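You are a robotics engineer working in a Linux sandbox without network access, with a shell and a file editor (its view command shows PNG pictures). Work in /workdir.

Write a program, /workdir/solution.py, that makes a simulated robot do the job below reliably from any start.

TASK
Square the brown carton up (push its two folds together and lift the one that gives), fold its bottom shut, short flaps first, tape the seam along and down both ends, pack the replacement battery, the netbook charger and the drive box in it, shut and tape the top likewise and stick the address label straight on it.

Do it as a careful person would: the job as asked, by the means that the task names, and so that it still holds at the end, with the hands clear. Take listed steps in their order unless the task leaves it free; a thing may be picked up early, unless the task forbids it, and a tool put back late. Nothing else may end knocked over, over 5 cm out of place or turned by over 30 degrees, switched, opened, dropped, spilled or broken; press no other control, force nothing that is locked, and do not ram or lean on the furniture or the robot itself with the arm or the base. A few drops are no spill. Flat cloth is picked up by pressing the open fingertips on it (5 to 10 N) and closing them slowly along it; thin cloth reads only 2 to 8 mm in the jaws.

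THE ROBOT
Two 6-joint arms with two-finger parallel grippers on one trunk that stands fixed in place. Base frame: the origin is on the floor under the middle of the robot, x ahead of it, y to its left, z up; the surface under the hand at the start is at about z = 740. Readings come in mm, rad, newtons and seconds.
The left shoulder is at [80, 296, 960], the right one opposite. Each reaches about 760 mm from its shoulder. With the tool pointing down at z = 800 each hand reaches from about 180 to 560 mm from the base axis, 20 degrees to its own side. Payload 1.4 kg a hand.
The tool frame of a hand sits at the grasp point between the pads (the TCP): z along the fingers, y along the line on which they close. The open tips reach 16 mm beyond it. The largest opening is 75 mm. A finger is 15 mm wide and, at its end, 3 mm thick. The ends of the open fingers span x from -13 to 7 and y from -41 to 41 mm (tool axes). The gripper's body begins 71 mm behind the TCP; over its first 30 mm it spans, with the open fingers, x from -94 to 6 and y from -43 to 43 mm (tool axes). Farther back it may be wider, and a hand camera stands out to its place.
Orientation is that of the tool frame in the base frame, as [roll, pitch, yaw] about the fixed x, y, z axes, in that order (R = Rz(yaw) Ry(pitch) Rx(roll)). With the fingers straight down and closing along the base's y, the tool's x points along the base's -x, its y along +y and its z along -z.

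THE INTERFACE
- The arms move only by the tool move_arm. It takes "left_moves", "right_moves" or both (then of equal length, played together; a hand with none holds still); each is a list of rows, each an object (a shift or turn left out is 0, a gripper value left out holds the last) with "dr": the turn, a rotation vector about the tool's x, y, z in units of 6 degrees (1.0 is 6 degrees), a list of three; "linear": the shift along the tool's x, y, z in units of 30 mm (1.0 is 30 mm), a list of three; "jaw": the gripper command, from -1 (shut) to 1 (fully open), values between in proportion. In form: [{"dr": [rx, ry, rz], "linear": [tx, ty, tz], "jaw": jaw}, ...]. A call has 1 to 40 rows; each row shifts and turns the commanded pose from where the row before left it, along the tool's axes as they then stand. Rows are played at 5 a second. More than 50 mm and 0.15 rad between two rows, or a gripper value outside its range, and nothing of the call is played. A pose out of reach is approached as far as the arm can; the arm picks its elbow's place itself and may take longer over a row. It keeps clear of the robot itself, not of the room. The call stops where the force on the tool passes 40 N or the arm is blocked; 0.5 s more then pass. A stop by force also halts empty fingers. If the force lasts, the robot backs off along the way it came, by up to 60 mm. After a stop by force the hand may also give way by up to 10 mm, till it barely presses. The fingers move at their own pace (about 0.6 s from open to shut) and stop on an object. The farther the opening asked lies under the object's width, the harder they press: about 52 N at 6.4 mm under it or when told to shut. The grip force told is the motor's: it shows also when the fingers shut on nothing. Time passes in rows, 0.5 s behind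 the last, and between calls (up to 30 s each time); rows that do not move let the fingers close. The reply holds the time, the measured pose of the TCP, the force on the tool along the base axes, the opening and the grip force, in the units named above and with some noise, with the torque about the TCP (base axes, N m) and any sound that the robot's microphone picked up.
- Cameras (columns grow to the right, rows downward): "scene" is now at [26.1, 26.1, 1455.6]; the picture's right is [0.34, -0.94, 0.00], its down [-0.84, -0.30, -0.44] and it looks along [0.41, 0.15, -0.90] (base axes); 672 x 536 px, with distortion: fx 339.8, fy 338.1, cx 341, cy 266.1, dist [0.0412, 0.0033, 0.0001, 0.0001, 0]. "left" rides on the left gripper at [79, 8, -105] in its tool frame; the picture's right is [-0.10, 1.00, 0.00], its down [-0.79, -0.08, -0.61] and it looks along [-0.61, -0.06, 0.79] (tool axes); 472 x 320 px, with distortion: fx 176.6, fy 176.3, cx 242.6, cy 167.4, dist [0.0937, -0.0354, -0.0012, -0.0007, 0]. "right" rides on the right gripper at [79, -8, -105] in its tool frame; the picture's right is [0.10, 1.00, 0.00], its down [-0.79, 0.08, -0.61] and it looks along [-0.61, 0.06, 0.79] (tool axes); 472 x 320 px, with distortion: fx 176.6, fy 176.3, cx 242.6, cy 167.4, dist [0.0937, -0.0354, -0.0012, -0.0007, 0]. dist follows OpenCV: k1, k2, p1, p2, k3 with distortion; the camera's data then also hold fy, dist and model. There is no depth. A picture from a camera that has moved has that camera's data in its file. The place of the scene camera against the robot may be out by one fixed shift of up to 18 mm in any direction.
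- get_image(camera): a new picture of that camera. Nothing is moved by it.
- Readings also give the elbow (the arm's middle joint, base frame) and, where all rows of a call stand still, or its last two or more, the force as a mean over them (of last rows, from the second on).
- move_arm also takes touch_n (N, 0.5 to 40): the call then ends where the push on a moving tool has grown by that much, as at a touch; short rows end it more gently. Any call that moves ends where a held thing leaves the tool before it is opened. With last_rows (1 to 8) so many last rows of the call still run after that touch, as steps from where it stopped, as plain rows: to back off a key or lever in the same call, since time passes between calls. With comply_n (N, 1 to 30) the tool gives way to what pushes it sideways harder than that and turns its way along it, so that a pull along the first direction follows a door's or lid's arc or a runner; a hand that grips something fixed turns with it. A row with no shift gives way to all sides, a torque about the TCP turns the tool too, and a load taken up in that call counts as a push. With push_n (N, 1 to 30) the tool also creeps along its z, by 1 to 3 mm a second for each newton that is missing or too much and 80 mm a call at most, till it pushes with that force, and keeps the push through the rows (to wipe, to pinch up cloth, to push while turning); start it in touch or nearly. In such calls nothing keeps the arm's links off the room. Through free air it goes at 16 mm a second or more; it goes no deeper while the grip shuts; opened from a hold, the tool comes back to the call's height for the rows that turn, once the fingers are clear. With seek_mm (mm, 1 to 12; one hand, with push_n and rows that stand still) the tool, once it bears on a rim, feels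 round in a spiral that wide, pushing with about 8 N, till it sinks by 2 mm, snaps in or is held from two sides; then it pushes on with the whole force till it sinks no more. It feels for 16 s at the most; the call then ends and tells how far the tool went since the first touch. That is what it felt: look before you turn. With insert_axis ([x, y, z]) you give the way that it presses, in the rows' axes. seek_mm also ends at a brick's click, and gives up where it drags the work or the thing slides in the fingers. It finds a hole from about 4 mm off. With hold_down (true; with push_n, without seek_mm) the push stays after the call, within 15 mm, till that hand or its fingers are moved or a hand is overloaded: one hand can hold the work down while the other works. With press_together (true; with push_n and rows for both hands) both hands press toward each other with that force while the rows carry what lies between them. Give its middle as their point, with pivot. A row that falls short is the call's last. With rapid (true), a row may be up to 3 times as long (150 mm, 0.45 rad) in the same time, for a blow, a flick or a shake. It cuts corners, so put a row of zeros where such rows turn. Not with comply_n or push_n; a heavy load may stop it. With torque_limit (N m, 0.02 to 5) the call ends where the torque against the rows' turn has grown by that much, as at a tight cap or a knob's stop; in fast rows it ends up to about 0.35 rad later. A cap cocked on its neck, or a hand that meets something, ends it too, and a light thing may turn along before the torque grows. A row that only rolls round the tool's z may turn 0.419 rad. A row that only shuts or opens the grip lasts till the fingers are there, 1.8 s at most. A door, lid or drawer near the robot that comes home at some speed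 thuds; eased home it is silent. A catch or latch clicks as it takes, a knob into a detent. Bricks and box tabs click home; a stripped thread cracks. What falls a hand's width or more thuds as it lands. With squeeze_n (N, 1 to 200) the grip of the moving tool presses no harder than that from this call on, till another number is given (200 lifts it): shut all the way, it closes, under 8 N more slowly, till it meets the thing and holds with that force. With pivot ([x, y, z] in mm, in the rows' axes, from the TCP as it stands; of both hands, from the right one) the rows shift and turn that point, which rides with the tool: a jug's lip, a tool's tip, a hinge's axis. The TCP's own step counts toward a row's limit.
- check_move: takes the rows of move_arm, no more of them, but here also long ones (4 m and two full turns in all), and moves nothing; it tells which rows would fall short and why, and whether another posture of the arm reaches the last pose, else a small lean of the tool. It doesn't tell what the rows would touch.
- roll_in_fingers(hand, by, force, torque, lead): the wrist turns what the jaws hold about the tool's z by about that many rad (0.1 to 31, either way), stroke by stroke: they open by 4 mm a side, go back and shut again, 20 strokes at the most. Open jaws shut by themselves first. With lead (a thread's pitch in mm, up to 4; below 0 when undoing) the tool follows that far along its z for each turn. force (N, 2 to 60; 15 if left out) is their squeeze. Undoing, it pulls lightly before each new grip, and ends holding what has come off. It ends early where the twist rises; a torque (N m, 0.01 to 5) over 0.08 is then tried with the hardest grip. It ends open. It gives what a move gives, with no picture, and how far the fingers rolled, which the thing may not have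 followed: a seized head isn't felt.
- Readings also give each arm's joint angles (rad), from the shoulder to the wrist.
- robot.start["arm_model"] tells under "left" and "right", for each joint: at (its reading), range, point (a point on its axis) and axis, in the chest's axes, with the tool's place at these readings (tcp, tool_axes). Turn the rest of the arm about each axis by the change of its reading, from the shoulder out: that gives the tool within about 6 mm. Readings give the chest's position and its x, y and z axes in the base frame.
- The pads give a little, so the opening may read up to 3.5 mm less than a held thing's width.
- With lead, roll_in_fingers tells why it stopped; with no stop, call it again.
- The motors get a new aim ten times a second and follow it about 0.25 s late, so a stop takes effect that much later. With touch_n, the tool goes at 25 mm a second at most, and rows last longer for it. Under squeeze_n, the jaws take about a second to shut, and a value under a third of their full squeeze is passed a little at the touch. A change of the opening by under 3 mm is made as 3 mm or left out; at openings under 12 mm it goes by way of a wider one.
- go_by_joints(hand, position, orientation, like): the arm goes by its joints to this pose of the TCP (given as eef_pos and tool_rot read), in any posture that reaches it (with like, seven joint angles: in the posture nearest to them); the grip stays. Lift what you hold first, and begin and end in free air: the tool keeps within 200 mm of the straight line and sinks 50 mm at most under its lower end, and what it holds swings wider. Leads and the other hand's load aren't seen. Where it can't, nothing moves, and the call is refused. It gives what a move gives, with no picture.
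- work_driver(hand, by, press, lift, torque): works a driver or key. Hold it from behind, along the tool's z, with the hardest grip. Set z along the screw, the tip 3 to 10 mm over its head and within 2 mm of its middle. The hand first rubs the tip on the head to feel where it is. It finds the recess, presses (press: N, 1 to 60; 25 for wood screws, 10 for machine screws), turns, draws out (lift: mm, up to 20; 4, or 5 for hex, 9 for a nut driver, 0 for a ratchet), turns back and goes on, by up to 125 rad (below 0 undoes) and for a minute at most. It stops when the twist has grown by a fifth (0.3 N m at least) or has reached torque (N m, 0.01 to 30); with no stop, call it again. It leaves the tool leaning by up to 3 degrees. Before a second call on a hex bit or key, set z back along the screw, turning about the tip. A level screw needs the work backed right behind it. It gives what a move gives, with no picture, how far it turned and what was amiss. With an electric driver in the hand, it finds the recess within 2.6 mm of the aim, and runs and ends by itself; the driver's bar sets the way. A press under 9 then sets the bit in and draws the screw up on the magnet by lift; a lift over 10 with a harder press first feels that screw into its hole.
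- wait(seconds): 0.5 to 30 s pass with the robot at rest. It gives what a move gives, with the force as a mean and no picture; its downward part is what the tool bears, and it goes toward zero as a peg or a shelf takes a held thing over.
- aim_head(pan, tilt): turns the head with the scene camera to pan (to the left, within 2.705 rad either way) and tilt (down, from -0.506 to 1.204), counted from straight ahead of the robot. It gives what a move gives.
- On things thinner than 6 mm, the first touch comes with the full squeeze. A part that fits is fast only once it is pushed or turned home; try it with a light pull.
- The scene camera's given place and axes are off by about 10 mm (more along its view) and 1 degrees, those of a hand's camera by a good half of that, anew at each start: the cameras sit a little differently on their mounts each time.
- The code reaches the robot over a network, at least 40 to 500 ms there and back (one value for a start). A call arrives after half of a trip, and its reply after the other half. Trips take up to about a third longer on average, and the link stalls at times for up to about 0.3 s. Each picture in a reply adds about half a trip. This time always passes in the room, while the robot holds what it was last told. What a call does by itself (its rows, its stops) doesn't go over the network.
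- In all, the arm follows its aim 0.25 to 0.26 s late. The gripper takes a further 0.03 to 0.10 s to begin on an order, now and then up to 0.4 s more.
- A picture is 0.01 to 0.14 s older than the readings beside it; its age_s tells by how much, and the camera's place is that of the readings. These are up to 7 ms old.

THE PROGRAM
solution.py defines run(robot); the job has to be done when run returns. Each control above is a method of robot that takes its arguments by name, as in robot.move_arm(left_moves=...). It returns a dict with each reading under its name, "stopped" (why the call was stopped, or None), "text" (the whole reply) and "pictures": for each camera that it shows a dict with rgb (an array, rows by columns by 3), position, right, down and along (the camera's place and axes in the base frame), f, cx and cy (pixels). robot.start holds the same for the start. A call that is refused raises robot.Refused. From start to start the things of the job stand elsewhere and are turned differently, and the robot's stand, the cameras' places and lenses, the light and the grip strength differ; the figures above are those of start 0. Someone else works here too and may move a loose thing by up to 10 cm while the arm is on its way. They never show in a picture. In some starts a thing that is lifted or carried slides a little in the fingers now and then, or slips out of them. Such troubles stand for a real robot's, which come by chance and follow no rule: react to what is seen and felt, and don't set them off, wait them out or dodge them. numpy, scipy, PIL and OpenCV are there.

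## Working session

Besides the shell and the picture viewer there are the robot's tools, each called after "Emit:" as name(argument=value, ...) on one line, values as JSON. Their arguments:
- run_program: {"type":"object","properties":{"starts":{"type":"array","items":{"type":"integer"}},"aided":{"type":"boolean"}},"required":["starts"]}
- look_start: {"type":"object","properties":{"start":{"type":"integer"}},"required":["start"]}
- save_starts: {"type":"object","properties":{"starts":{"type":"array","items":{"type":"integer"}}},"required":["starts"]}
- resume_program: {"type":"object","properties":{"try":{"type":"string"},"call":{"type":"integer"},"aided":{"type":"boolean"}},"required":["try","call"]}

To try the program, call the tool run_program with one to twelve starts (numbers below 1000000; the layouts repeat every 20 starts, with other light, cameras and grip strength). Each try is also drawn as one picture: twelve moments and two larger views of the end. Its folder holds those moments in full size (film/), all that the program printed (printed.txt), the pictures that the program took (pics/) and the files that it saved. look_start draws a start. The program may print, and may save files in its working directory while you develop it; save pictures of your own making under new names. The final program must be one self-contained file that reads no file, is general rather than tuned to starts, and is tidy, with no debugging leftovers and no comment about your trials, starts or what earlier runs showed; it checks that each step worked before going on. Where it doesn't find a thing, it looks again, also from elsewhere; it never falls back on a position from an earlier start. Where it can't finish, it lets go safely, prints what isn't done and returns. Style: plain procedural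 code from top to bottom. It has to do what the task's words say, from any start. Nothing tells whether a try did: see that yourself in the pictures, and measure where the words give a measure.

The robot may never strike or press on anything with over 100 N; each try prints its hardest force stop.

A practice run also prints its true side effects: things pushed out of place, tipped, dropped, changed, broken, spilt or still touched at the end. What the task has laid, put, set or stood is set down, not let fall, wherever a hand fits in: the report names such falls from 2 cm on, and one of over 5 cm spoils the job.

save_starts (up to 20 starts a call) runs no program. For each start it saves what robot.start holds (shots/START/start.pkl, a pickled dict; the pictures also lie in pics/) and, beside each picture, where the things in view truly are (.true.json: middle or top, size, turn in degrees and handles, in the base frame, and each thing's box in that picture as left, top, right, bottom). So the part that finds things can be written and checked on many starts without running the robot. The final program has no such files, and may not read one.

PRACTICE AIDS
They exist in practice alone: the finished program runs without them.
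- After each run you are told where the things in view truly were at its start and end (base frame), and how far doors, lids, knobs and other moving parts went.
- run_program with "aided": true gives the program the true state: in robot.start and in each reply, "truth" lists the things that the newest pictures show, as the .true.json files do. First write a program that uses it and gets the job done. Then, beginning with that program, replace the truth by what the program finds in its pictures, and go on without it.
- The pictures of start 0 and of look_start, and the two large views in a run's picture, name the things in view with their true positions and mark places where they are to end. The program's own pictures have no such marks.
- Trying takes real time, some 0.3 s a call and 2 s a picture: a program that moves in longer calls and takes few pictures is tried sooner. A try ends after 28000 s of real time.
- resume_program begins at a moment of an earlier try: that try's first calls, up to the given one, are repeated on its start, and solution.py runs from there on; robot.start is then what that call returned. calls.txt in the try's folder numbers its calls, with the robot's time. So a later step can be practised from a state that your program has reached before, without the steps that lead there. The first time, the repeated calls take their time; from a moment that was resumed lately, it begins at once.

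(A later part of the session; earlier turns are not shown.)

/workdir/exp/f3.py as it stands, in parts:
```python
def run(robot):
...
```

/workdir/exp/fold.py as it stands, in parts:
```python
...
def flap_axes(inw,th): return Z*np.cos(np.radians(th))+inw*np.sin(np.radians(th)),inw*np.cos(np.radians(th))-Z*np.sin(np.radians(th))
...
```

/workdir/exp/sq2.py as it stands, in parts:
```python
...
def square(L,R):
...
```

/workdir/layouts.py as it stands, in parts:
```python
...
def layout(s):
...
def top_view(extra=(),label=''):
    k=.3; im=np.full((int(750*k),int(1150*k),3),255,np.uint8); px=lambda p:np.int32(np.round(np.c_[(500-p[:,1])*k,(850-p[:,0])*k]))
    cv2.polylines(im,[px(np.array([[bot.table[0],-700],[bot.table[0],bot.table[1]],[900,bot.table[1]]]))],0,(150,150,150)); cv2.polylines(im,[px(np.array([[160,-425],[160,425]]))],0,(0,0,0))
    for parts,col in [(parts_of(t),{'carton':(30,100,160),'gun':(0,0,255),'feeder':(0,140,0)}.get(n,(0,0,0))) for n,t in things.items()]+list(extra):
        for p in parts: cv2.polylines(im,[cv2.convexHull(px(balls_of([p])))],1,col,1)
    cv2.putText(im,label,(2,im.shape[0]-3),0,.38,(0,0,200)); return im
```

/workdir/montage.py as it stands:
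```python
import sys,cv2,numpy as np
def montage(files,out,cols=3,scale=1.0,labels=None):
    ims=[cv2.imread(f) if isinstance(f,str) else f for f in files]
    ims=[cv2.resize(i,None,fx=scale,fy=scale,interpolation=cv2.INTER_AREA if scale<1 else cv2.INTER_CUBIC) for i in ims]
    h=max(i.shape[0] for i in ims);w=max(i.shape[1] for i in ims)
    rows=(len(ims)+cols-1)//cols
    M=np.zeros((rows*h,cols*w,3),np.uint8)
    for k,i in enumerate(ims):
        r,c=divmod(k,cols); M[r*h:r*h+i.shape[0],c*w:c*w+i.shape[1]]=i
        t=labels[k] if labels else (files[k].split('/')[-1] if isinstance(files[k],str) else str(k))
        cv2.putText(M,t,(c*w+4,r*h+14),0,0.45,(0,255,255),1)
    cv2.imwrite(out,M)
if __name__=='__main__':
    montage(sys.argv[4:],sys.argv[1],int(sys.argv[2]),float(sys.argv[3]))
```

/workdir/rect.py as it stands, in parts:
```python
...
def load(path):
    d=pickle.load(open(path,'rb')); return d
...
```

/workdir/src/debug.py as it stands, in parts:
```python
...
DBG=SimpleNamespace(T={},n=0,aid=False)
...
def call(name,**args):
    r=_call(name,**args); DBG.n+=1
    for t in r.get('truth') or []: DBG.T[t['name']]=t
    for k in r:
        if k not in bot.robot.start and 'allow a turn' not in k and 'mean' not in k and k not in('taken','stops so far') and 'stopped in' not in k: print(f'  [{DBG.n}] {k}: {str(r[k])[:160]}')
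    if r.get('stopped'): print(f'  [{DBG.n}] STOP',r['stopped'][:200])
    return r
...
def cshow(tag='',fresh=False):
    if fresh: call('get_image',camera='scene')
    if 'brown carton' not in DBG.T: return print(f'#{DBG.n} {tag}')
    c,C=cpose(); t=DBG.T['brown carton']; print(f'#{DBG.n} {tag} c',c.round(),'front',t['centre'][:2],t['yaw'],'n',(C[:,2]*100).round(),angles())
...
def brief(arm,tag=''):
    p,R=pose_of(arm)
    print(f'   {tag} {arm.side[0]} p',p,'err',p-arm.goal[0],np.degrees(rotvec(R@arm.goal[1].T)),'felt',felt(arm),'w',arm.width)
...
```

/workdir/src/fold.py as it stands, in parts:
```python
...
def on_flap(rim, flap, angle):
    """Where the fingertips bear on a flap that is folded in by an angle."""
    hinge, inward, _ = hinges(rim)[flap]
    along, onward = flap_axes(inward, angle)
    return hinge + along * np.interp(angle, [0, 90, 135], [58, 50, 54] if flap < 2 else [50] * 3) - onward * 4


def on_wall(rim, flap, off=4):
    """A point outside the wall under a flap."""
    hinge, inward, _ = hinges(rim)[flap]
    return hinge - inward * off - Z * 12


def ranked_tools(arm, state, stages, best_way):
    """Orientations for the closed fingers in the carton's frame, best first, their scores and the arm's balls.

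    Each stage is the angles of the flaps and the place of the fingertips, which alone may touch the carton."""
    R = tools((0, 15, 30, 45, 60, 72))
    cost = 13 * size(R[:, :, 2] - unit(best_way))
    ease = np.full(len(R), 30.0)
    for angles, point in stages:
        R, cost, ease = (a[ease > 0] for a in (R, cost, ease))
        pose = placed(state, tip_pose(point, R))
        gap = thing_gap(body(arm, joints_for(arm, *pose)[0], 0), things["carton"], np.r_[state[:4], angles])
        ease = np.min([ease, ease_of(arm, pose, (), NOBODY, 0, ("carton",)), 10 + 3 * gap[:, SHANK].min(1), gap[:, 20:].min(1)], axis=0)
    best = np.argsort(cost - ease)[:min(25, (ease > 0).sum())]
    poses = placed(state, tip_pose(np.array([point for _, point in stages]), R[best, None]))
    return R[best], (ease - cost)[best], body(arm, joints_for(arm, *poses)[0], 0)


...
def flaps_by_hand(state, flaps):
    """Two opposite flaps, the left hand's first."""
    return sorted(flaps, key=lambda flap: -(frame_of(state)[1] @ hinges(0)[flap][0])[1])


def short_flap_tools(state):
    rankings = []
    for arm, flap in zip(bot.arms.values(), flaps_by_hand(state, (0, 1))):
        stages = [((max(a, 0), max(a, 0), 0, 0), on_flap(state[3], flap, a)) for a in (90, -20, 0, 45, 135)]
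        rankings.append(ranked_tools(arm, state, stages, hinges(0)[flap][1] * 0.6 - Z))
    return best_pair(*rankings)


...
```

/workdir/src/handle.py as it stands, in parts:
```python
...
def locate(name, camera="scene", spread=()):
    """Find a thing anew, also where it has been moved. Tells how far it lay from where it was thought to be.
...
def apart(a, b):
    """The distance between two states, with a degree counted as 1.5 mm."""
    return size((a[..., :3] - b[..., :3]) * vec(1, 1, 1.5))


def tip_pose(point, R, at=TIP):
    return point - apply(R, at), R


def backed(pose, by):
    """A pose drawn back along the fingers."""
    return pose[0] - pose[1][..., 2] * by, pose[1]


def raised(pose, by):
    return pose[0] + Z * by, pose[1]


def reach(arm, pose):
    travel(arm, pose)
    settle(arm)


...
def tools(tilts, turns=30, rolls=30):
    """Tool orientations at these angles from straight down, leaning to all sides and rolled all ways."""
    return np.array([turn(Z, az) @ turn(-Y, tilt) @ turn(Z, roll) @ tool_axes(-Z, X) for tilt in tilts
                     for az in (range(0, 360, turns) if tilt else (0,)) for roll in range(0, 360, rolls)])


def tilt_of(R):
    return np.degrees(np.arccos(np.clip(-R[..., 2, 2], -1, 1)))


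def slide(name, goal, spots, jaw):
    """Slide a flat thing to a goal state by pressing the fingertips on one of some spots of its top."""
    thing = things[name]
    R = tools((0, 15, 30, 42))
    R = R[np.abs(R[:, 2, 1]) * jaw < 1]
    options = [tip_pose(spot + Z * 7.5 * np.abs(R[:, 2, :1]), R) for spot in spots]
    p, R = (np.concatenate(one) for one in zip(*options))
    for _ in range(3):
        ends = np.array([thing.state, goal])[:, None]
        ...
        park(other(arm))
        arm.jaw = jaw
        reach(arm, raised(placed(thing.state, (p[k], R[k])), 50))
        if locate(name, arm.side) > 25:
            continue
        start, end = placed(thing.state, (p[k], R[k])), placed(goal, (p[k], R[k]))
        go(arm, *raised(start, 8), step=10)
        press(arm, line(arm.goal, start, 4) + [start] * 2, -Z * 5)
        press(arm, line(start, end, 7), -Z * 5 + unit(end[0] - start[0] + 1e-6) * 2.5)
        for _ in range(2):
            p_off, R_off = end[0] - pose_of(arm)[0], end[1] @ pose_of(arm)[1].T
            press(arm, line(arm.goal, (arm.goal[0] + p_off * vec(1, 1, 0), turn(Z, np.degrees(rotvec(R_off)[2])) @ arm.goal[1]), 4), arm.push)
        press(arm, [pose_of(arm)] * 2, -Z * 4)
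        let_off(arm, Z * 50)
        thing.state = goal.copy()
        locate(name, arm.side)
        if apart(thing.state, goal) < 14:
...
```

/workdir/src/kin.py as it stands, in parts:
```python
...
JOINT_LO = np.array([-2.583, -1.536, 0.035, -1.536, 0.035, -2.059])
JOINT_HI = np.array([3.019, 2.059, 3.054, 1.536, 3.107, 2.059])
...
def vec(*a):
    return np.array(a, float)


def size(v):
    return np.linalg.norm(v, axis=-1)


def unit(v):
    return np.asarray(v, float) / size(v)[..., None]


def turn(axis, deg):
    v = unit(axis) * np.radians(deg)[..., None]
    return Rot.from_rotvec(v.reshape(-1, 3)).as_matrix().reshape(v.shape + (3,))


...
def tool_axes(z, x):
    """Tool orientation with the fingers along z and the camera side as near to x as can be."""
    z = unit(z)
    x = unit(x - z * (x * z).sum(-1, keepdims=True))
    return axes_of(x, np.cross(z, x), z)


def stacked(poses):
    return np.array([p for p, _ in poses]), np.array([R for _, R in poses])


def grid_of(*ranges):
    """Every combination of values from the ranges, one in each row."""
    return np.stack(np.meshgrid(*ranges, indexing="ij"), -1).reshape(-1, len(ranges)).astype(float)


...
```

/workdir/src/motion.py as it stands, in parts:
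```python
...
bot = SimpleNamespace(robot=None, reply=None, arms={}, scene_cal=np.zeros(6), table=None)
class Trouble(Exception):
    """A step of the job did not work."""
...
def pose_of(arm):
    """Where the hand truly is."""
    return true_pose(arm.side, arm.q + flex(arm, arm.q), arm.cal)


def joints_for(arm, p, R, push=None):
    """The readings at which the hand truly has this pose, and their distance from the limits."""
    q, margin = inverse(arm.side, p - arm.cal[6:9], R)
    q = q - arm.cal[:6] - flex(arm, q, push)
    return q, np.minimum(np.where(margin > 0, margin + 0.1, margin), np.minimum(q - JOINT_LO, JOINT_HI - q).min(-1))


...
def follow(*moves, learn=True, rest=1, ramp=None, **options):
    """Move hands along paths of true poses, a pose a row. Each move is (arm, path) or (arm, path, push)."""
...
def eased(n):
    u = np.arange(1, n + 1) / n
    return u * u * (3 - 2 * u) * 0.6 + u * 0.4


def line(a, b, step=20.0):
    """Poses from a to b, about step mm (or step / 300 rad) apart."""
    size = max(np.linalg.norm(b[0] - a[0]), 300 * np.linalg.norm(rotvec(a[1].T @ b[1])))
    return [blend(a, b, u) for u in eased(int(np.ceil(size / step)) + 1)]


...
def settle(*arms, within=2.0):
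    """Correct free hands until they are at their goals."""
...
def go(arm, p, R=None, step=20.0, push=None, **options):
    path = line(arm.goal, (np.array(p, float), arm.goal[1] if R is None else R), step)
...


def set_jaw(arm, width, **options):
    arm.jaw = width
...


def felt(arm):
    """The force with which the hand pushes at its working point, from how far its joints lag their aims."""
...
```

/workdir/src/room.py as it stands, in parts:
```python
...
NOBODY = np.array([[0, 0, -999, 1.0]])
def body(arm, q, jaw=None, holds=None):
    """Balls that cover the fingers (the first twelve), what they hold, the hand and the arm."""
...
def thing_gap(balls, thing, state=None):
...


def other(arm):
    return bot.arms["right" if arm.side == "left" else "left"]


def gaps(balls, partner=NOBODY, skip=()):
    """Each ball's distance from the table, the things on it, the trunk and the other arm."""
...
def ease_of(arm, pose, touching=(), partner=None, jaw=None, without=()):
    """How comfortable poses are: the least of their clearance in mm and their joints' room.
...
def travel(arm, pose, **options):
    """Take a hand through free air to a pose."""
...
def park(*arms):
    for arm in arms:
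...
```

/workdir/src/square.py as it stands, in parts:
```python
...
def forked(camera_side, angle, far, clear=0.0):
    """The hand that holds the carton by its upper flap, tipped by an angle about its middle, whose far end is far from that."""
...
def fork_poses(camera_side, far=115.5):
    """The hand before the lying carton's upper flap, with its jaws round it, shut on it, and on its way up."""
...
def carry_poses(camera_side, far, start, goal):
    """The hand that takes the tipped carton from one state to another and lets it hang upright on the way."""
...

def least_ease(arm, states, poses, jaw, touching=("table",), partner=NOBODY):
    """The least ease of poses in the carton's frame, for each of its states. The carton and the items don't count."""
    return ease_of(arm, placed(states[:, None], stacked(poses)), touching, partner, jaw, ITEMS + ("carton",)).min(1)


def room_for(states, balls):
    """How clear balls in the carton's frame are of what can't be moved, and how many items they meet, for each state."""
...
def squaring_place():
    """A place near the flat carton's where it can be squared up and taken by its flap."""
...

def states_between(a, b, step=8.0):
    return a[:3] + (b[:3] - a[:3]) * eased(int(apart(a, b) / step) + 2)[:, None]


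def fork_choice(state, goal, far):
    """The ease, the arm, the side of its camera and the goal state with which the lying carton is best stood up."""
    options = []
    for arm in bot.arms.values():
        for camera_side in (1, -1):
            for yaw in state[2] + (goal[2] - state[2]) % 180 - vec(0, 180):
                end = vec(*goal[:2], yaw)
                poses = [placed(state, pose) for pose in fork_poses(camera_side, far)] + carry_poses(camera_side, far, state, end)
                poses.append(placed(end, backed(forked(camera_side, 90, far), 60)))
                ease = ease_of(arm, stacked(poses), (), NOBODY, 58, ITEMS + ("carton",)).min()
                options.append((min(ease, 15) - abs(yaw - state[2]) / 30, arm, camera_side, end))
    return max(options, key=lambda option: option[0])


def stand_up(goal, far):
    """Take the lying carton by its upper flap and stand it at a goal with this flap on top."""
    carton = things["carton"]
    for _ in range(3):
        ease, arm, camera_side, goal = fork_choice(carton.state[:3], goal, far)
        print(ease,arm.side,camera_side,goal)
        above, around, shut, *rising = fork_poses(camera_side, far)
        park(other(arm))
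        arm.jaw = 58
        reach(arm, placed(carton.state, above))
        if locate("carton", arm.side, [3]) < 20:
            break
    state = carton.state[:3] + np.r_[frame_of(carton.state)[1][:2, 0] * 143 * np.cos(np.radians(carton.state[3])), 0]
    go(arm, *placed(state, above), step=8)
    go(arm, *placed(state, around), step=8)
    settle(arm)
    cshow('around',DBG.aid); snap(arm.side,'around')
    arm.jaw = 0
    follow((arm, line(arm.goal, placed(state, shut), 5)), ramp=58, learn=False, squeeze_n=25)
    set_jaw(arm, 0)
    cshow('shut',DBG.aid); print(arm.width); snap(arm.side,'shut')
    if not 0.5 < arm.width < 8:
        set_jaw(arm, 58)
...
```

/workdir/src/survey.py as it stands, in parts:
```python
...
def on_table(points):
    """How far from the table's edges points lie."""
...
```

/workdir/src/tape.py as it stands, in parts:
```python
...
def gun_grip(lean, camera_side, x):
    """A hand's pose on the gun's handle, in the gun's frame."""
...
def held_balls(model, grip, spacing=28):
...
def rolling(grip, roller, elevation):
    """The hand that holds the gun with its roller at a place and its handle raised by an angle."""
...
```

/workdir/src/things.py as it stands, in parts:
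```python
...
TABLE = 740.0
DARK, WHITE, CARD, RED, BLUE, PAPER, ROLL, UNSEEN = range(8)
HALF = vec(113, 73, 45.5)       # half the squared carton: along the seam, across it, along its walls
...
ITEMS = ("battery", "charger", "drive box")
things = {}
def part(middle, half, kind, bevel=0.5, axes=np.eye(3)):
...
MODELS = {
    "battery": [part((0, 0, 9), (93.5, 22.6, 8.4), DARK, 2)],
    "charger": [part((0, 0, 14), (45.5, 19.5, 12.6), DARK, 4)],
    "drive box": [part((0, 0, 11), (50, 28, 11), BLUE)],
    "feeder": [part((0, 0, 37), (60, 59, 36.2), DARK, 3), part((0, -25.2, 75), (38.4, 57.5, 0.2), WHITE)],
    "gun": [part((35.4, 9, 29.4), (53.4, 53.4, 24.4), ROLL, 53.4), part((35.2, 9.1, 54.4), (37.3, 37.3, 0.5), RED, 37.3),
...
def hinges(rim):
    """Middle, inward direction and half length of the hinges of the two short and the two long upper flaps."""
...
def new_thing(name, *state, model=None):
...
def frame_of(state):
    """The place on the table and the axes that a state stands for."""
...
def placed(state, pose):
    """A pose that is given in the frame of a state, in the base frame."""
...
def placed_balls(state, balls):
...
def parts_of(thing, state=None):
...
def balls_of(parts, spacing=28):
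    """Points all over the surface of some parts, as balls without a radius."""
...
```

```bash
cd /workdir && cat >> src/fold.py <<'EOF'


def tip_path(state, R, points):
    return [placed(state, tip_pose(point, R)) for point in points]


def flap_move(arm, state, flap, R, last, angle):
    """The move that takes a flap on from one angle to the next, with the push that it is felt to need."""
    inward = frame_of(state)[1] @ hinges(0)[flap][1]
    before, after = np.interp([last, angle], *(([0, 45], [0, 5.6]) if flap < 2 else ([0, 18, 30], [0, 8, 7])))
    push = turn(np.cross(Z, inward), angle - last) @ (0.75 * felt(arm) + 0.25 * before * flap_axes(inward, last)[1])
    push = push + (after - before) * flap_axes(inward, angle)[1]
    return arm, tip_path(state, R, [on_flap(state[3], flap, a) for a in np.linspace(last, angle, 4)[1:]]), push * min(1, 14 / size(push))


def lag(arm):
    return size(pose_of(arm)[0] - arm.goal[0])


def come_to_flaps(choose, flaps):
    """Bring the closed fingers before two opposite flaps. Tells the arm, its flap and its orientation for each."""
    carton = things["carton"]
    for _ in range(4):
        bring_to_work()
        score, pair = choose(carton.state)
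        print('tools',round(score),[(tilt_of(R).round(),(R[:,2]*10).round(),(R[:,0]*10).round()) for R in pair])
        hands = list(zip(bot.arms.values(), flaps_by_hand(carton.state, flaps), pair))
        for arm, flap, R in hands:
            arm.jaw = 0
            travel(arm, placed(carton.state, tip_pose(on_flap(carton.state[3], flap, -28), R)))
        settle(*bot.arms.values())
        if locate("carton", "left") < 12:
            return hands
        park(*bot.arms.values())
    raise Trouble("the carton does not stay in its place")


def leave_flaps(hands):
    follow(*[(arm, line(arm.goal, raised(backed(arm.goal, 55), 25))) for arm, _, _ in hands], learn=False)


def fold_short_flaps():
    """Fold both short flaps far in at once and keep them there a while, so that they spring back to level."""
    hands = come_to_flaps(short_flap_tools, (0, 1))
    state = things["carton"].state

    def sweep(angles):
        follow(*[(arm, tip_path(state, R, [on_flap(state[3], flap, a) for a in angles]), np.zeros(3)) for arm, flap, R in hands],
               learn=False, rest=0)

    sweep(np.linspace(-22, 0, 5))
    angles = list(range(0, 141, 10)) + [148, 148]
    for last, angle in zip(angles, angles[1:]):
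        follow(*[flap_move(arm, state, flap, R, last, angle) for arm, flap, R in hands], learn=False)
        if angle%20==0 or angle>140: cshow('sh%d'%angle,DBG.aid); print('    ',*[x for a,_,_ in hands for x in (felt(a),(pose_of(a)[0]-a.goal[0]).round())])
    folded = max(lag(arm) for arm, _, _ in hands) < 14
    call("wait", seconds=20)
    sweep(np.linspace(140, 60, 9))
    leave_flaps(hands)
    cshow('off',DBG.aid)
    state[4:6] = 90
    return folded


def fold_long_flaps():
    """Crease the long flaps one after the other, while the other hand backs the carton. Tells whether both went down."""
    hands = come_to_flaps(long_flap_tools, (2, 3))
    state = things["carton"].state
    for (arm, flap, R), (anvil, wall, anvil_R) in (hands, hands[::-1]):
        before, at = tip_path(state, R, [on_flap(state[3], flap, a) for a in (-20, 0)])
        near, backing = tip_path(state, anvil_R, [on_wall(state[3], wall, off) for off in (18, 4)])
        inward = frame_of(state)[1] @ hinges(0)[flap][1]
        follow((arm, line(arm.goal, before, 10)), (anvil, line(anvil.goal, near, 10)))
        settle(arm, anvil)
        follow((arm, line(before, at, 6)), (anvil, line(near, backing, 6)))
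        angles = (0, 5, 10, 15, 20, 25, 30, 37, 45, 55, 65, 75, 85, 92, 92)
        for last, angle in zip(angles, angles[1:]):
            move = flap_move(arm, state, flap, R, last, angle)
            follow(move, (anvil, [backing], -inward * (move[2] @ inward)), learn=False)
            if angle in(15,30,55,92): cshow('lg%d'%angle,DBG.aid); print('    ',*[x for a in (arm,anvil) for x in (felt(a),(pose_of(a)[0]-a.goal[0]).round())])
            if lag(arm) > 17:
                break
        else:
            call("wait", seconds=20)
            state[4 + flap] = 53
        path = tip_path(state, R, [on_flap(state[3], flap, a) for a in np.linspace(angle, 0, 9)[1:]])
        follow((arm, path, np.zeros(3)), (anvil, [backing], np.zeros(3)), learn=False)
        follow((arm, line(arm.goal, before, 10)), (anvil, line(backing, near, 10)), learn=False)
    leave_flaps(hands)
    cshow('off',DBG.aid)
    return state[6:].all()
EOF
python - <<'EOF'
s=open('src/square.py').read()
i=s.index('def states_between'); 
s=s[:i]+'''def states_between(a, b, step=8.0):
    return a[:3] + (b[:3] - a[:3]) * np.r_[0, eased(int(apart(a, b) / step) + 2)][:, None]


def swept(a, b, half):
    """Balls all over the room that a box on the table takes up on its way from one state to another."""
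    return placed_balls(states_between(a, b, 30), balls_of([part(Z * half[2], half, CARD)])).reshape(-1, 4)


def facing(state, goal):
    """The goal, turned by half turns to lie as near as can be to a state."""
    return np.concatenate(np.broadcast_arrays(goal[:2] + 0 * state[..., :2], state[..., 2:3] + (goal[2] - state[..., 2:3] + 90) % 180 - 90), -1)


def landing(state, goal, far):
    """How and where near a goal the lying carton is best stood up: ease, arm, side of its camera, state."""
    ends = np.r_[goal[:2], facing(state, goal)[2]] + grid_of(range(-165, 1, 15), range(-120, 201, 20), range(-180, 181, 15))
    ends = ends[np.abs(ends[:, 2] - state[2]) < 130]
    footprint = balls_of([part(Z * 30, (113, 73, 30), CARD)], 60)
    room = np.minimum(room_for(ends, footprint)[0], on_table(placed_balls(ends, footprint)).min(1) + 10)
    room = np.minimum(room, room_for((ends + state) / 2, balls_of([part(Z * 60, (113, 100, 35), CARD)], 60))[0])
    off = apart(ends, facing(ends, goal))
    options = []
    for arm in bot.arms.values():
        for camera_side in (1, -1):
            ease = np.minimum(room, least_ease(arm, state[None], fork_poses(camera_side, far), 58) + 8)
            for k, lift in ((0.35, 22), (0.7, 22), (1, 22), (1, 60)):
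                pose = raised(forked(camera_side, min(55 + 45 * k, 90), far), lift)
                ease = np.minimum(ease, least_ease(arm, state + (ends - state) * k, [pose], 24))
            score = np.minimum(ease, 12) - off / 30 - 2 * (off > 0) - np.abs(ends[:, 2] - state[2]) / 60
            options.append((score.max(), ease[score.argmax()], arm, camera_side, ends[score.argmax()]))
    return max(options, key=lambda option: option[0])[1:]


def stand_up(goal, far):
    """Take the lying carton by its upper flap and stand it near a goal with this flap on top. Tells whether it worked."""
    carton = things["carton"]
    for _ in range(4):
        ease, arm, camera_side, end = landing(carton.state[:3], goal, far)
        print('landing',ease,arm.side,camera_side,end)
        if ease < 2:
            cage(forking_place(far))
            continue
        clear(swept(carton.state, end, (113, 110, 30)))
        above, around, shut, *rising = fork_poses(camera_side, far)
        park(other(arm))
        arm.jaw = 58
        reach(arm, placed(carton.state, above))
        if locate("carton", arm.side, [3]) < 12:
            break
    else:
        raise Trouble("the lying carton's flap is out of reach")
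    state = carton.state[:3] + np.r_[frame_of(carton.state)[1][:2, 0] * 143 * np.cos(np.radians(carton.state[3])), 0]
    go(arm, *placed(state, above), step=8)
    go(arm, *placed(state, around), step=8)
    settle(arm)
    arm.jaw = 0
    follow((arm, line(arm.goal, placed(state, shut), 5)), ramp=58, learn=False, squeeze_n=25)
    set_jaw(arm, 0)
    cshow('shut',DBG.aid); print(arm.width)
    if not 0.5 < arm.width < 8:
        set_jaw(arm, 58)
        go(arm, *placed(state, above), step=8, learn=False)
        return False
    follow((arm, [placed(state, pose) for pose in rising]), learn=False)
    follow((arm, carry_poses(camera_side, far, state, end)))
    settle(arm)
    cshow('hang',DBG.aid)
    go(arm, *placed(end, forked(camera_side, 90, far, -1)), step=5, learn=False)
    cshow('down',DBG.aid); brief(arm)
    set_jaw(arm, 24)
    go(arm, *backed(pose_of(arm), 60), step=10)
    new_thing("carton", *end, far + HALF[2], 0, 0, 0, 0, model=standing)
    return True


def forking_place(far):
    """A place near the lying carton's where its upper flap is in easy reach."""
    now = things["carton"].state[:3]
    states = now + grid_of(range(-120, 121, 20), range(-120, 121, 20), range(-45, 46, 15))
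    ease = np.max([least_ease(arm, states, fork_poses(camera_side, far)[::2], 58) for arm in bot.arms.values() for camera_side in (1, -1)], axis=0)
    ease = np.minimum(ease, room_for(states, balls_of(things["carton"].model([90]), 60))[0])
    return states[np.argmax(np.minimum(ease, 12) - apart(states, now) / 25)]


def cage_poses(way, off):
    """Poses of an open hand with both fingertips low before the wall that lies this way from the carton's middle."""
    tilt, camera_side = grid_of((46, 53, 60), (1, -1)).T
    R = tool_axes(-Z - way * np.tan(np.radians(tilt))[:, None], Z * camera_side[:, None])
    return tip_pose(way * (np.abs(way) @ HALF + off + 7.5 * np.cos(np.radians(tilt))[:, None]) + Z * 38, R)


def cage_choice(states):
    """How far along some states the carton can be slid between the hands, and each hand's wall and number of pose."""
    options = []
    for way in (X, -X, Y, -Y)[:4 if things["carton"].model is standing else 2]:
        hands, ease = [], 99
        for arm, wall in zip(bot.arms.values(), (way, -way)):
            each = np.minimum(*[ease_of(arm, placed(states[:, None], cage_poses(wall, off)), (), NOBODY, 75, ITEMS + ("carton",)) for off in (0, 25)])
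            each = np.minimum.accumulate(each - (1, 3, 0, 1, 0, 0), axis=0)
            k = np.minimum(each, 12).clip(0).sum(0).argmax()
            hands.append((arm, wall, k))
            ease = np.minimum(ease, each[:, k])
        options.append(((ease > 3).sum(), min(ease.min(), 12), hands))
    return max(options, key=lambda option: option[:2])


def cage(goal):
    """Slide the opened carton to a goal state between the open fingers of both hands."""
    carton = things["carton"]
    for _ in range(6):
        goal = facing(carton.state, goal)
        if apart(carton.state, goal) < 12:
            return
        states = states_between(carton.state, goal)
        count, _, hands = cage_choice(states)
        print('cage',carton.state[:3],goal,count,len(states),[(w,k) for _,w,k in hands])
        if count < 2:
            break
        half = np.max([np.abs(one[:, :3]).max(0) for one in (balls_of(parts_of(carton, np.r_[0, 0, 0, carton.state[3:]])),)], axis=0)
        clear(swept(carton.state, states[count - 1], (*(half[:2] + 45 * np.abs(hands[0][1][:2])), 30)))

        def poses(state, off):
            return [placed(state, tuple(one[k] for one in cage_poses(wall, off))) for _, wall, k in hands]

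        for (arm, _, _), pose in zip(hands, poses(carton.state, 25)):
            arm.jaw = 75
            travel(arm, pose)
        if locate("carton", "left") > 15:
            park(*bot.arms.values())
            continue
        states = states_between(carton.state, states[count - 1])
        arms = list(bot.arms.values())
        follow(*[(arm, line(arm.goal, pose, 8)) for arm, pose in zip(arms, poses(carton.state, 8))])
        settle(*arms)
        follow(*[(arm, line(arm.goal, pose, 4)) for arm, pose in zip(arms, poses(carton.state, 1))], learn=False)
        follow(*zip(arms, zip(*[poses(state, 1) for state in states])), learn=False, rest=2)
        cshow('caged',DBG.aid); brief(arms[0]); brief(arms[1])
        follow(*[(arm, line(arm.goal, pose, 8)) for arm, pose in zip(arms, poses(states[-1], 25))], learn=False)
        carton.state[:3] = states[-1]
        park(*arms)
        locate("carton")
    raise Trouble("the carton could not be slid to its place")


def bring_to_work():
    carton = things["carton"]
    if apart(carton.state, facing(carton.state, bot.work)) > 18:
        cage(bot.work)
    half_turns = round((bot.work[2] - carton.state[2]) / 180)
    carton.state[2] += 180 * half_turns
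    carton.state[4:] = carton.state[[5, 4, 7, 6] if half_turns % 2 else [4, 5, 6, 7]]
'''
open('src/square.py','w').write(s)
s=open('src/room.py').read()
s=s.replace('''def other(arm):''','''def imagined(arm, **changes):
    return SimpleNamespace(**{**vars(arm), **changes})


def other(arm):''')
open('src/room.py','w').write(s)
s=open('src/square.py').read()
s=s.replace('''def least_ease(arm, states, poses, jaw, touching=("table",), partner=NOBODY):''','''def least_ease(arm, states, poses, jaw, touching=("table",), without=()):''').replace('''touching, partner, jaw, ITEMS + ("carton",)).min(1)''','''touching, NOBODY, jaw, ITEMS + ("carton",) + without).min(1)''')
open('src/square.py','w').write(s)
EOF
cat >> src/tape.py <<'EOF'


def tape_poses(grip, top):
    """The hand at the turning points of a run of tape."""
    return [rolling(grip, vec(x, 0, top + z), elevation) for x, z, elevation in (
        (-150, -50, 78), (-125, -50, 78), (-125, 12, 72), (-55, 12, 65), (30, 12, 53), (100, 12, 44), (125, 12, 43), (125, -50, 44), (135, -55, 72))]


def work_place():
    """Where the flaps are best folded and taped, and the grip on the gun for it."""
    right = bot.arms["right"]
    states = grid_of(range(410, 501, 15), range(-200, 121, 20), range(140, 166, 5))
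    clear, in_way = room_for(states, balls_of([part(Z * 40, (113, 73, 40), CARD)]))
    grips, ease = [gun_grip(lean, 1, -50) for lean in (15, 22, 30)], []
    for grip in grips:
        arm = imagined(right, holds=held_balls(MODELS["gun"], grip, 40))
        ease.append(least_ease(arm, states, tape_poses(grip, 164) + tape_poses(grip, 97), 22, (), ("gun",)))
    score = np.minimum(np.minimum(np.max(ease, axis=0), clear - 5), 22) - in_way - np.abs(states[:, 2] - 148) / 4
    best = np.argsort(-score)[:20]
    new = imagined(things["carton"], model=standing)
    folding = [min(short_flap_tools(np.r_[states[k], rim], new)[0] for rim in (161, 94)) for k in best]
    k = best[np.argmax(score[best] + np.minimum(folding, 14))]
    print('work',states[k],'gun',np.array(ease)[:,k],'clear',clear[k],'fold',folding[list(best).index(k)])
    return states[k], grips[np.argmax(np.array(ease)[:, k])]
EOF
python - <<'EOF'
s=open('src/fold.py').read()
s=s.replace('''gap = thing_gap(body(arm, joints_for(arm, *pose)[0], 0), things["carton"], np.r_[state[:4], angles])''','''gap = thing_gap(body(arm, joints_for(arm, *pose)[0], 0), SimpleNamespace(model=standing, state=np.r_[state[:4], angles]))''')
s=s.replace('NOBODY, 0, ("carton",)), 10','NOBODY, 0, ITEMS + ("carton",)), 10')
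open('src/fold.py','w').write(s)
s=open('src/tape.py').read()
s=s.replace('''    new = imagined(things["carton"], model=standing)\n''','').replace('rim], new)','rim])')
open('src/tape.py','w').write(s)
EOF
cat > t14.py <<'EOF'
exec(open('off.py').read()); exec(open('layouts.py').read())
ims=[]
for s in map(int,sys.argv[2:]):
    if not layout(s): continue
    print(s,end=' '); W,gr=work_place(); S=squaring_place(); lie=SimpleNamespace(model=lying,state=np.r_[S,90])
    e,arm,cs,end=landing(S,W,115.5); print('   S',S,'land',round(e),arm.side,cs,end)
    box=lambda st:parts_of(SimpleNamespace(model=[part(Z*40,(113,73,40),CARD)],state=st))
    things['carton']=SimpleNamespace(name='carton',model=standing,state=np.r_[end,161,0,0,0,0])
    sts=states_between(end,facing(end,W)); c=cage_choice(sts); print('   cage',c[0],len(sts),c[1],[(w,k) for _,w,k in c[2]]); del things['carton']
    ims.append(top_view([(parts_of(lie)[:1],(200,200,0)),(box(end),(200,0,200)),(box(W),(255,0,0))],str(s)))
pickle.dump(ims,open('tmp/ims'+sys.argv[1],'wb'))
EOF
cat > t15.py <<'EOF'
import pickle,cv2,numpy as np
ims=pickle.load(open('tmp/imsa','rb'))+pickle.load(open('tmp/imsb','rb'))
while len(ims)%4: ims.append(ims[0]*0+255)
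cv2.imwrite('tmp/plan.png',np.vstack([np.hstack(ims[i:i+4]) for i in range(0,len(ims),4)]))
EOF
export OMP_NUM_THREADS=1 OPENBLAS_NUM_THREADS=1
time ((python t14.py a 0 1 2 4 5 6 > tmp/a 2>&1) & (python t14.py b 9 11 12 13 17 > tmp/b 2>&1); wait); cat tmp/a tmp/b; python t15.py
```

```text
0 work [425.  60. 165.] gun [  6.5  -2.9 -11.1] clear 46.379209779214136 fold -20.478699789847255
   S [349.   69.9 -94.7] land 13 left -1 [ 365.  100. -150.]
   cage 15 15 10.012321037725862 [(array([-0., -1., -0.]), np.int64(1)), (array([0., 1., 0.]), np.int64(1))]
1 work [ 455. -120.  150.] gun [15.6 23.9 20.7] clear 65.40324845777165 fold 11.219082810197948
   S [ 443.3   -3.6 -105.7] land 13 right 1 [ 395. -160.  -45.]
   cage 0 12 -115.56577840345466 [(array([0., 1., 0.]), np.int64(0)), (array([-0., -1., -0.]), np.int64(1))]
2 work [455.  20. 140.] gun [18.8 14.8 13.3] clear 26.26676758483364 fold 10.375031539617526
   S [ 342.   -76.5 -102.3] land 13 left -1 [ 335.  120. -100.]
   cage 10 25 -157.47602945078725 [(array([-1., -0., -0.]), np.int64(2)), (array([1., 0., 0.]), np.int64(3))]
4 work [455. -20. 140.] gun [23.5 19.1 18.3] clear 33.39136143942779 fold 14.948720167666503
   S [355.7 -93.7 -77. ] land 13 right 1 [350. -80. -25.]
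   cage 11 18 -90.77660795700123 [(array([0., 1., 0.]), np.int64(1)), (array([-0., -1., -0.]), np.int64(1))]
5 work [470.  60. 140.] gun [23.8 20.1 18. ] clear 30.3440719547754 fold -22.109628586669256
   S [ 389.5  -10.9 -105. ] land 13 left -1 [ 350.  140. -100.]
   cage 10 24 -177.3493020072786 [(array([-1., -0., -0.]), np.int64(2)), (array([1., 0., 0.]), np.int64(3))]
6 work [455. -80. 145.] gun [30.7 24.3 20.9] clear 88.77681366349125 fold 14.66157958506435
   S [ 403.4 -142.5  -85.8] land 12 right 1 [ 380. -120.  -35.]
   cage 5 13 -84.29773857308601 [(array([0., 1., 0.]), np.int64(1)), (array([-0., -1., -0.]), np.int64(1))]
9 work [455. -80. 150.] gun [28.1 24.4 20.7] clear 71.13830635268816 fold 8.954966158953292
   S [351.3 -32.9 -97.1] land 13 right 1 [ 380. -140.  -45.]
   cage 0 15 -97.31860058023733 [(array([0., 1., 0.]), np.int64(0)), (array([-0., -1., -0.]), np.int64(1))]
11 work [ 455. -100.  145.] gun [30.7 24.3 20.9] clear 102.75479161673157 fold 14.606065734214113
   S [ 476.3 -160.9  -93.3] land 12 right 1 [ 395. -140.  -35.]
   cage 1 12 -89.18961150006552 [(array([0., 1., 0.]), np.int64(1)), (array([-0., -1., -0.]), np.int64(1))]
12 work [440.  60. 145.] gun [ 3.7 -0.4 -2.1] clear 7.720218895139673 fold 0.9808205372786851
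   S [ 349.5   36.5 -102.6] land 12 left -1 [350. 140. -95.]
   cage 7 21 -170.98762506624283 [(array([-1., -0., -0.]), np.int64(2)), (array([1., 0., 0.]), np.int64(3))]
13 work [440.  20. 140.] gun [8.9 5.2 3.7] clear 15.432143602427388 fold 14.946747754656974
   S [346.2  84.3 -98.5] land 13 left -1 [ 320.  100. -100.]
   cage 10 24 -144.796065276695 [(array([-1., -0., -0.]), np.int64(2)), (array([1., 0., 0.]), np.int64(3))]
17 work [485. -40. 150.] gun [24.7 24.9 25.2] clear 34.50624966547196 fold 1.4556432815898361
   S [376.7 -78.2 -90.2] land 13 right 1 [ 365. -100.  -30.]
   cage 11 19 -82.28357339487549 [(array([0., 1., 0.]), np.int64(1)), (array([-0., -1., -0.]), np.int64(1))]
real	1m11.689s
user	2m2.288s
sys	0m7.926s
```

```bash
cd /workdir && cat > t16.py <<'EOF'
exec(open('off.py').read()); exec(open('layouts.py').read())
layout(12); print({n:t.state for n,t in things.items()},bot.table)
for st in (vec(440,60,145),vec(440,60,165),vec(410,40,150),vec(410,40,180)):
 for lean,gx in ((15,-50),(0,-50),(0,-35),(-10,-50)):
  gr=gun_grip(lean,1,gx); arm=imagined(R,holds=held_balls(MODELS['gun'],gr,40))
  P=placed(st,stacked(tape_poses(gr,164)+tape_poses(gr,97))); q,m=joints_for(arm,*P); e=ease_of(arm,P,(),NOBODY,22,ITEMS+('carton','gun'))
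  k=e.argmin(); b=body(arm,q[k],22); g=gaps(b,skip=ITEMS+('carton','gun'))
  print(st,lean,gx,e.round().astype(int),'q',np.degrees(q[k]).round(),'ball',g.argmin()-len(arm.holds),b[g.argmin()].round())
print(np.degrees(JOINT_LO),np.degrees(JOINT_HI))
EOF
python t16.py
```

```text
{'leaflet': array([705.3, 232.7, -93.5]), 'feeder': array([ 550.1, -128.1, -106.3]), 'gun': array([ 367.4, -346.4,   -1.3]), 'carton': array([ 289.5,   36.5, -102.6]), 'drive box': array([504.9,  84.3,  93.6]), 'battery': array([250.3, 350.8, 176.6]), 'charger': array([339.8, 242.6,  71.9])} (205, np.float64(492.7170944731909))
[440.  60. 145.] 15 -50 [ 39  44  99 107  89  21   5   6  76   7  16  40  73  84  22   4   6  33] q [ 84.  23. 110. -31. 129. -40.] ball 25 [  89.  -31. 1147.   42.]
[440.  60. 145.] 0 -50 [39 43 86 82 75 35 16 19 61  7 15 40 58 51 35 17 15 34] q [ 21.  30. 114. -55.  56. -12.] ball -7 [578. -65. 806.   2.]
[440.  60. 145.] 0 -35 [39 43 82 77 71 42 23 26 55  7 15 39 54 46 42 24 11 31] q [ 20.  33. 114. -58.  55. -12.] ball -7 [578. -65. 806.   2.]
[440.  60. 145.] -10 -50 [38 37 56 54 50 47 29 26 31  6 14 34 30 25 23 24  2  7] q [ 78.  38. 129. -85. 106. -48.] ball 23 [121.  -9. 944.  42.]
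[440.  60. 165.] 15 -50 [24 46 68 84 81 49 22 25 71 -1 15 54 82 64 49 22 25 33] q [ 22.  39.  81.  -9.  42. -29.] ball -88 [679.  23. 902.   2.]
[440.  60. 165.] 0 -50 [24 46 54 68 66 53 47 40 53  0 15 54 61 48 38 36  8 29] q [ 20.  43.  91. -45.  35. -12.] ball -88 [679.  22. 902.   2.]
[440.  60. 165.] 0 -35 [24 46 54 67 64 51 50 35 51  0 16 54 57 43 33 32  3 23] q [ 19.  46.  90. -47.  34. -12.] ball -88 [679.  22. 902.   2.]
[440.  60. 165.] -10 -50 [ 24  39  50  49  46  44  44  15  25   0  16  35  26  19  12  12 -67 -55] q [  70.   29.  152. -100.   78.  -45.] ball 23 [ 129. -110.  944.   42.]
[410.  40. 150.] 15 -50 [ 33  36  92  96  82   2 -18 -16  68  -6   0  31  67  67   2 -18 -16  33] q [ 88.   7. 115. -19. 129. -40.] ball 23 [  69.   -9. 1145.   42.]
[410.  40. 150.] 0 -50 [33 36 79 76 65 22  0  3 57 -6  0 31 57 48 22  0  3 30] q [ 19.  28. 118. -57.  49. -12.] ball -7 [559. -73. 806.   2.]
[410.  40. 150.] 0 -35 [33 36 78 74 62 31  9 11 53 -7 -1 31 51 43 31  9  2 24] q [ 18.  30. 119. -60.  48. -12.] ball -7 [558. -73. 806.   2.]
[410.  40. 150.] -10 -50 [ 33  32  52  52  50  39  17  19  27  -7  -1  29  25  21  17  17 -57 -52] q [ 81.  33. 142. -92. 104. -48.] ball 12 [148.  92. 928.  26.]
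[410.  40. 180.] 15 -50 [40 41 45 56 68 43 15 18 56 19 38 45 56 49 27 15 11 33] q [ 76.  -9. 167. -59.  87. -48.] ball 14 [ 89. -24. 994.  26.]
[410.  40. 180.] 0 -50 [ 27  28  30  38  54  33  29  14  38  19  28  30  38  40  16  12 -57  26] q [ 66.  10. 172. -93.  66. -46.] ball 12 [146. -45. 938.  26.]
[410.  40. 180.] 0 -35 [ 27  28  29  37  53  31  27  13  36  20  28  29  37  40  16  11 -65  19] q [ 63.  16. 171. -98.  63. -46.] ball 12 [157. -45. 928.  26.]
[410.  40. 180.] -10 -50 [ 27  24  27  31  36  26  22  10  16  13   8  18   9   5   4   5 -95 -72] q [  59.   28.  171. -118.   53.  -41.] ball 23 [ 122. -194.  942.   42.]
[-148.  -88.    2.  -88.    2. -118.] [173. 118. 175.  88. 178. 118.]
```

```bash
cd /workdir && python - <<'EOF'
s=open('src/square.py').read()
i=s.index('def cage_poses')
s=s[:i].rstrip()+'\n'
s=s.replace("cage(forking_place(far))","slide(\"carton\", forking_place(far), [vec(x, 0, 146) for x in (-40, 0, 40)], 75, 3)")
open('src/square.py','w').write(s)

s=open('src/handle.py').read()
s=s.replace('def slide(name, goal, spots, jaw):','def slide(name, goal, spots, jaw, force=5):').replace('-Z * 5)','-Z * force)').replace('-Z * 5 + unit(end[0] - start[0] + 1e-6) * 2.5','(unit(end[0] - start[0] + 1e-6) / 2 - Z) * force').replace('-Z * 4)','-Z * force * 0.8)')
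open('src/handle.py','w').write(s)

s=open('src/fold.py').read()
s=s.replace('''def tip_path(''','''def folding_place(rim):
    """The work place if the short flaps can be folded there, else the nearest place on the way to the robot's middle where they can."""
    states = states_between(bot.work, vec(370, np.clip(bot.work[1], -60, 60), 90), 16)
    clear = room_for(states, balls_of([part(Z * 40, (113, 73, 40), CARD)]))[0]
    return states[np.argmax([min(short_flap_tools(np.r_[state, rim])[0], gap, 13) - k / 3 for k, (state, gap) in enumerate(zip(states, clear))])]


def drag(goal):
    """Pinch an upright long flap and slide the standing carton to a goal."""
    carton = things["carton"]
    side, camera_side, lean, shift = grid_of((1, -1), (1, -1), range(-40, 41, 10), (-60, 0, 60)).T
    grips = np.c_[shift, side * 71.5, 0 * side + carton.state[3] + 48], turn(Y, lean) @ tool_axes(-Z, X * camera_side[:, None])
    for _ in range(6):
        goal = facing(carton.state, goal)
        if apart(carton.state, goal) < 12:
            return
        states, options = states_between(carton.state, goal, 16), []
        for arm in bot.arms.values():
            ease = ease_of(arm, placed(states[:, None], raised(grips, 25)), (), NOBODY, 36, ITEMS + ("carton",))
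            ease[0] = np.min([ease_of(arm, placed(carton.state, raised(grips, z)), ("carton",), NOBODY, 36) for z in (0, 55)], axis=0)
            ease = np.minimum.accumulate(ease)
            score = (ease > 3).sum(0) * 10 + ease[-1].clip(0, 12) - np.abs(lean) / 20 - np.abs(shift) / 30
            options.append((score.max(), arm, score.argmax(), states[(ease[:, score.argmax()] > 3).sum() - 1]))
        score, arm, k, end = max(options, key=lambda option: option[0])
        print('drag',carton.state[:3],end,arm.side,side[k],camera_side[k],lean[k],shift[k],round(score),len(states))
        if score < 15:
            break
        grip = grips[0][k], grips[1][k]
        clear(swept(carton.state, end, (113, 73, 30)))
        park(other(arm))
        arm.jaw = 36
        reach(arm, placed(carton.state, raised(grip, 55)))
        if locate("carton", arm.side) > 15:
            continue
        go(arm, *placed(carton.state, grip), step=8)
        settle(arm)
        set_jaw(arm, 0, squeeze_n=30)
        if 0.5 < arm.width < 8:
            follow((arm, [placed(state, raised(grip, 2)) for state in states_between(carton.state, end)]))
            settle(arm)
            carton.state[:3] = end
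        cshow('dragged',DBG.aid); brief(arm)
        set_jaw(arm, 36)
        go(arm, *raised(arm.goal, 55), step=10)
        park(arm)
        locate("carton")
    raise Trouble("the carton could not be slid to its place")


def tip_path(''')
s=s.replace('''def come_to_flaps(choose, flaps):''','''def come_to_flaps(choose, flaps, place):''')
s=s.replace('''        bring_to_work()
        score, pair = choose(carton.state)
''','''        score, pair = choose(carton.state)
        if score < 8 or flaps != (0, 1):
            drag(place)
            score, pair = choose(carton.state)
''')
s=s.replace('come_to_flaps(short_flap_tools, (0, 1))','come_to_flaps(short_flap_tools, (0, 1), folding_place(things["carton"].state[3]))').replace('come_to_flaps(long_flap_tools, (2, 3))','come_to_flaps(long_flap_tools, (2, 3), bot.work)')
open('src/fold.py','w').write(s)

s=open('src/tape.py').read()
s=s[:s.index('def tape_poses')]+'''def tape_poses(grip, top):
    """The hand at the turning points of a run of tape."""
    return [rolling(grip, vec(x, 0, top + z), elevation) for x, z, elevation in (
        (-138, -50, 78), (-125, -50, 78), (-125, 12, 72), (-55, 12, 65), (30, 12, 53), (100, 12, 44), (125, 12, 43), (125, -50, 44), (135, -50, 72))]


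def with_gun(grip):
    return imagined(bot.arms["right"], holds=held_balls(MODELS["gun"], grip, 40), jaw=22)


def holder(state, top, grip, first):
    """The ease and the pose of the left hand that holds the carton down for the first or the second half of the run."""
    if first:
        tilt, camera_side, along = grid_of(range(15, 61, 11), (1, -1), (45, 60)).T
        poses = tip_pose(np.c_[along, 0 * along, top + 0 * along], turn(Y, tilt) @ tool_axes(-Z, X * camera_side[:, None]))
    else:
        R = tools((0, 20, 35, 50), 30, 45)
        poses = tip_pose(np.repeat([vec(x, -54, top) for x in (-60, -20, 20, 60)], len(R), 0), np.tile(R, (4, 1, 1)))
    arm, stages = with_gun(grip), tape_poses(grip, top)
    partner = body(arm, joints_for(arm, *placed(state, stacked(stages[:4] if first else stages[4:])))[0]).reshape(-1, 4)
    ease = np.minimum(*[ease_of(bot.arms["left"], placed(state, raised(poses, z)), (), partner, 40 * first, ITEMS + ("carton", "gun")) for z in (0, 50)])
    low = body(bot.arms["left"], joints_for(bot.arms["left"], *placed(state, poses))[0], 40 * first)[:, 12:20]
    ease = np.minimum(ease, (low[..., 2] - low[..., 3]).min(1) - TABLE - top - 25 * first)
    k = np.argmax(np.minimum(ease, 25) - tilt_of(poses[1]) / 10)
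    return ease[k], (poses[0][k], poses[1][k])


def work_place():
    """Where the long flaps are best folded and taped, and the grip on the gun for it."""
    states = grid_of(range(380, 501, 15), range(-200, 141, 20), range(140, 181, 5))
    clear, in_way = room_for(states, balls_of([part(Z * 40, (113, 73, 40), CARD)]))
    grips = [gun_grip(lean, 1, -38) for lean in (0, 10, 20)]
    ease = np.array([least_ease(with_gun(grip), states, tape_poses(grip, 164) + tape_poses(grip, 97), 22, (), ("gun",)) for grip in grips])
    score = np.minimum(np.minimum(ease.max(0), clear - 5), 20) - in_way / 2 - np.abs(states[:, 2] - 150) / 12
    options = []
    for k in np.argsort(-score)[:24]:
        grip = grips[ease[:, k].argmax()]
        held = min(holder(states[k], 164, grip, first)[0] for first in (True, False))
        options.append((score[k] + min(held, 20) + np.clip(short_flap_tools(np.r_[states[k], 94])[0], 6, 13) / 2, states[k], grip,ease[:,k],clear[k],held))
    print('work',*[max(options, key=lambda option: option[0])[i] for i in (1,3,4,5)])
    return max(options, key=lambda option: option[0])[1:3]
'''
open('src/tape.py','w').write(s)
EOF
cat > t14.py <<'EOF'
exec(open('off.py').read()); exec(open('layouts.py').read())
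ims=[]
for s in map(int,sys.argv[2:]):
    if not layout(s): continue
    print(s,end=' '); W,gr=work_place(); bot.work=W; S=squaring_place(); lie=SimpleNamespace(model=lying,state=np.r_[S,90]); F=folding_place(161)
    e,arm,cs,end=landing(S,F,115.5); print('   S',S,'F',F,folding_place(94),'land',round(e),arm.side,cs,end,round(short_flap_tools(np.r_[end,161])[0]))
    box=lambda st:parts_of(SimpleNamespace(model=[part(Z*40,(113,73,40),CARD)],state=st))
    del things['carton']
    ims.append(top_view([(parts_of(lie)[:1],(200,200,0)),(box(end),(200,0,200)),(box(W),(255,0,0))],str(s)))
pickle.dump(ims,open('tmp/ims'+sys.argv[1],'wb'))
EOF
export OMP_NUM_THREADS=1 OPENBLAS_NUM_THREADS=1
time ((python t14.py a 0 1 2 4 5 6 > tmp/a 2>&1) & (python t14.py b 9 11 12 13 17 > tmp/b 2>&1); wait); cat tmp/a tmp/b; python t15.py
```

```text
0 work [440. 120. 160.] [ 6.3 14.5  4.8] 34.17486850987572 -12.568956991704582
   S [349.   69.9 -94.7] F [414.   97.7 134. ] [422.5 105.  142.5] land 12 left -1 [339.  137.7 -76. ] 30
1 work [455.  40. 150.] [15.5 20.6 17.9] 123.84255012210123 -12.710398607380121
   S [ 443.3   -3.6 -105.7] F [441.   40.  140.1] [449.5  40.  146.1] land 13 left -1 [336.  120.  -99.9] 19
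2 work [455.   0. 150.] [ 7.8 20.6 20.3] 25.39830072224987 -12.805428169351266
   S [ 342.   -76.5 -102.3] F [441.    0.  140.1] [455.   0. 150.] land 13 right 1 [351.  -80.  -24.9] 10
4 work [455.  40. 145.] [20.8 24.2 18.3] 32.50171596840711 -12.687334027000539
   S [355.7 -93.7 -77. ] F [441.   40.  135.9] [455.  40. 145.] land 13 right 1 [351.  -80.  -29.1] 10
5 work [455.  60. 145.] [21.6 22.6 15.2] 35.86426622391877 -12.634559746419946
   S [ 389.5  -10.9 -105. ] F [441.   60.  135.9] [449.5  60.  141.4] land 13 left -1 [ 351.   140.  -104.1] 19
6 work [455.  40. 150.] [15.5 20.6 17.9] 127.29663007255171 -12.710398607380121
   S [ 403.4 -142.5  -85.8] F [441.   40.  140.1] [449.5  40.  146.1] land 13 right 1 [351.  -80.  -24.9] 10
9 work [455.  40. 150.] [15.5 20.6 17.9] 78.51682556017668 -12.710398607380121
   S [351.3 -32.9 -97.1] F [441.   40.  140.1] [449.5  40.  146.1] land 13 left -1 [336.  120.  -99.9] 19
11 work [485.  20. 150.] [13.4 36.7 36.2] 89.18646563035834 -12.751788006410628
   S [ 476.3 -160.9  -93.3] F [447.5  20.  130.5] [470.6  20.  142.5] land 12 right 1 [342.5 -80.  -34.5] 10
12 work [440.  80. 155.] [ 6.7 14.5  4.8] 20.977148559982638 -12.642285695192164
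   S [ 349.5   36.5 -102.6] F [419.8  74.2 136.2] [428.5  76.7 144.3] land 12 left -1 [344.8 134.2 -88.8] 24
13 work [455.  80. 145.] [21.6 20.3 13.6] 22.559432433132713 -11.978771305171342
   S [346.2  84.3 -98.5] F [430.4  74.2 129.1] [449.5  78.7 141.4] land 12 left -1 [340.4 134.2 -80.9] 29
17 work [500.  60. 150.] [22.1 33.5 33.1] 38.38584144394046 -12.629731200600453
   S [376.7 -78.2 -90.2] F [457.6  60.  130.5] [471.6  60.  136.9] land 12 left -1 [352.6 140.  -94.5] 20
real	2m3.324s
user	3m16.621s
sys	0m26.505s
```

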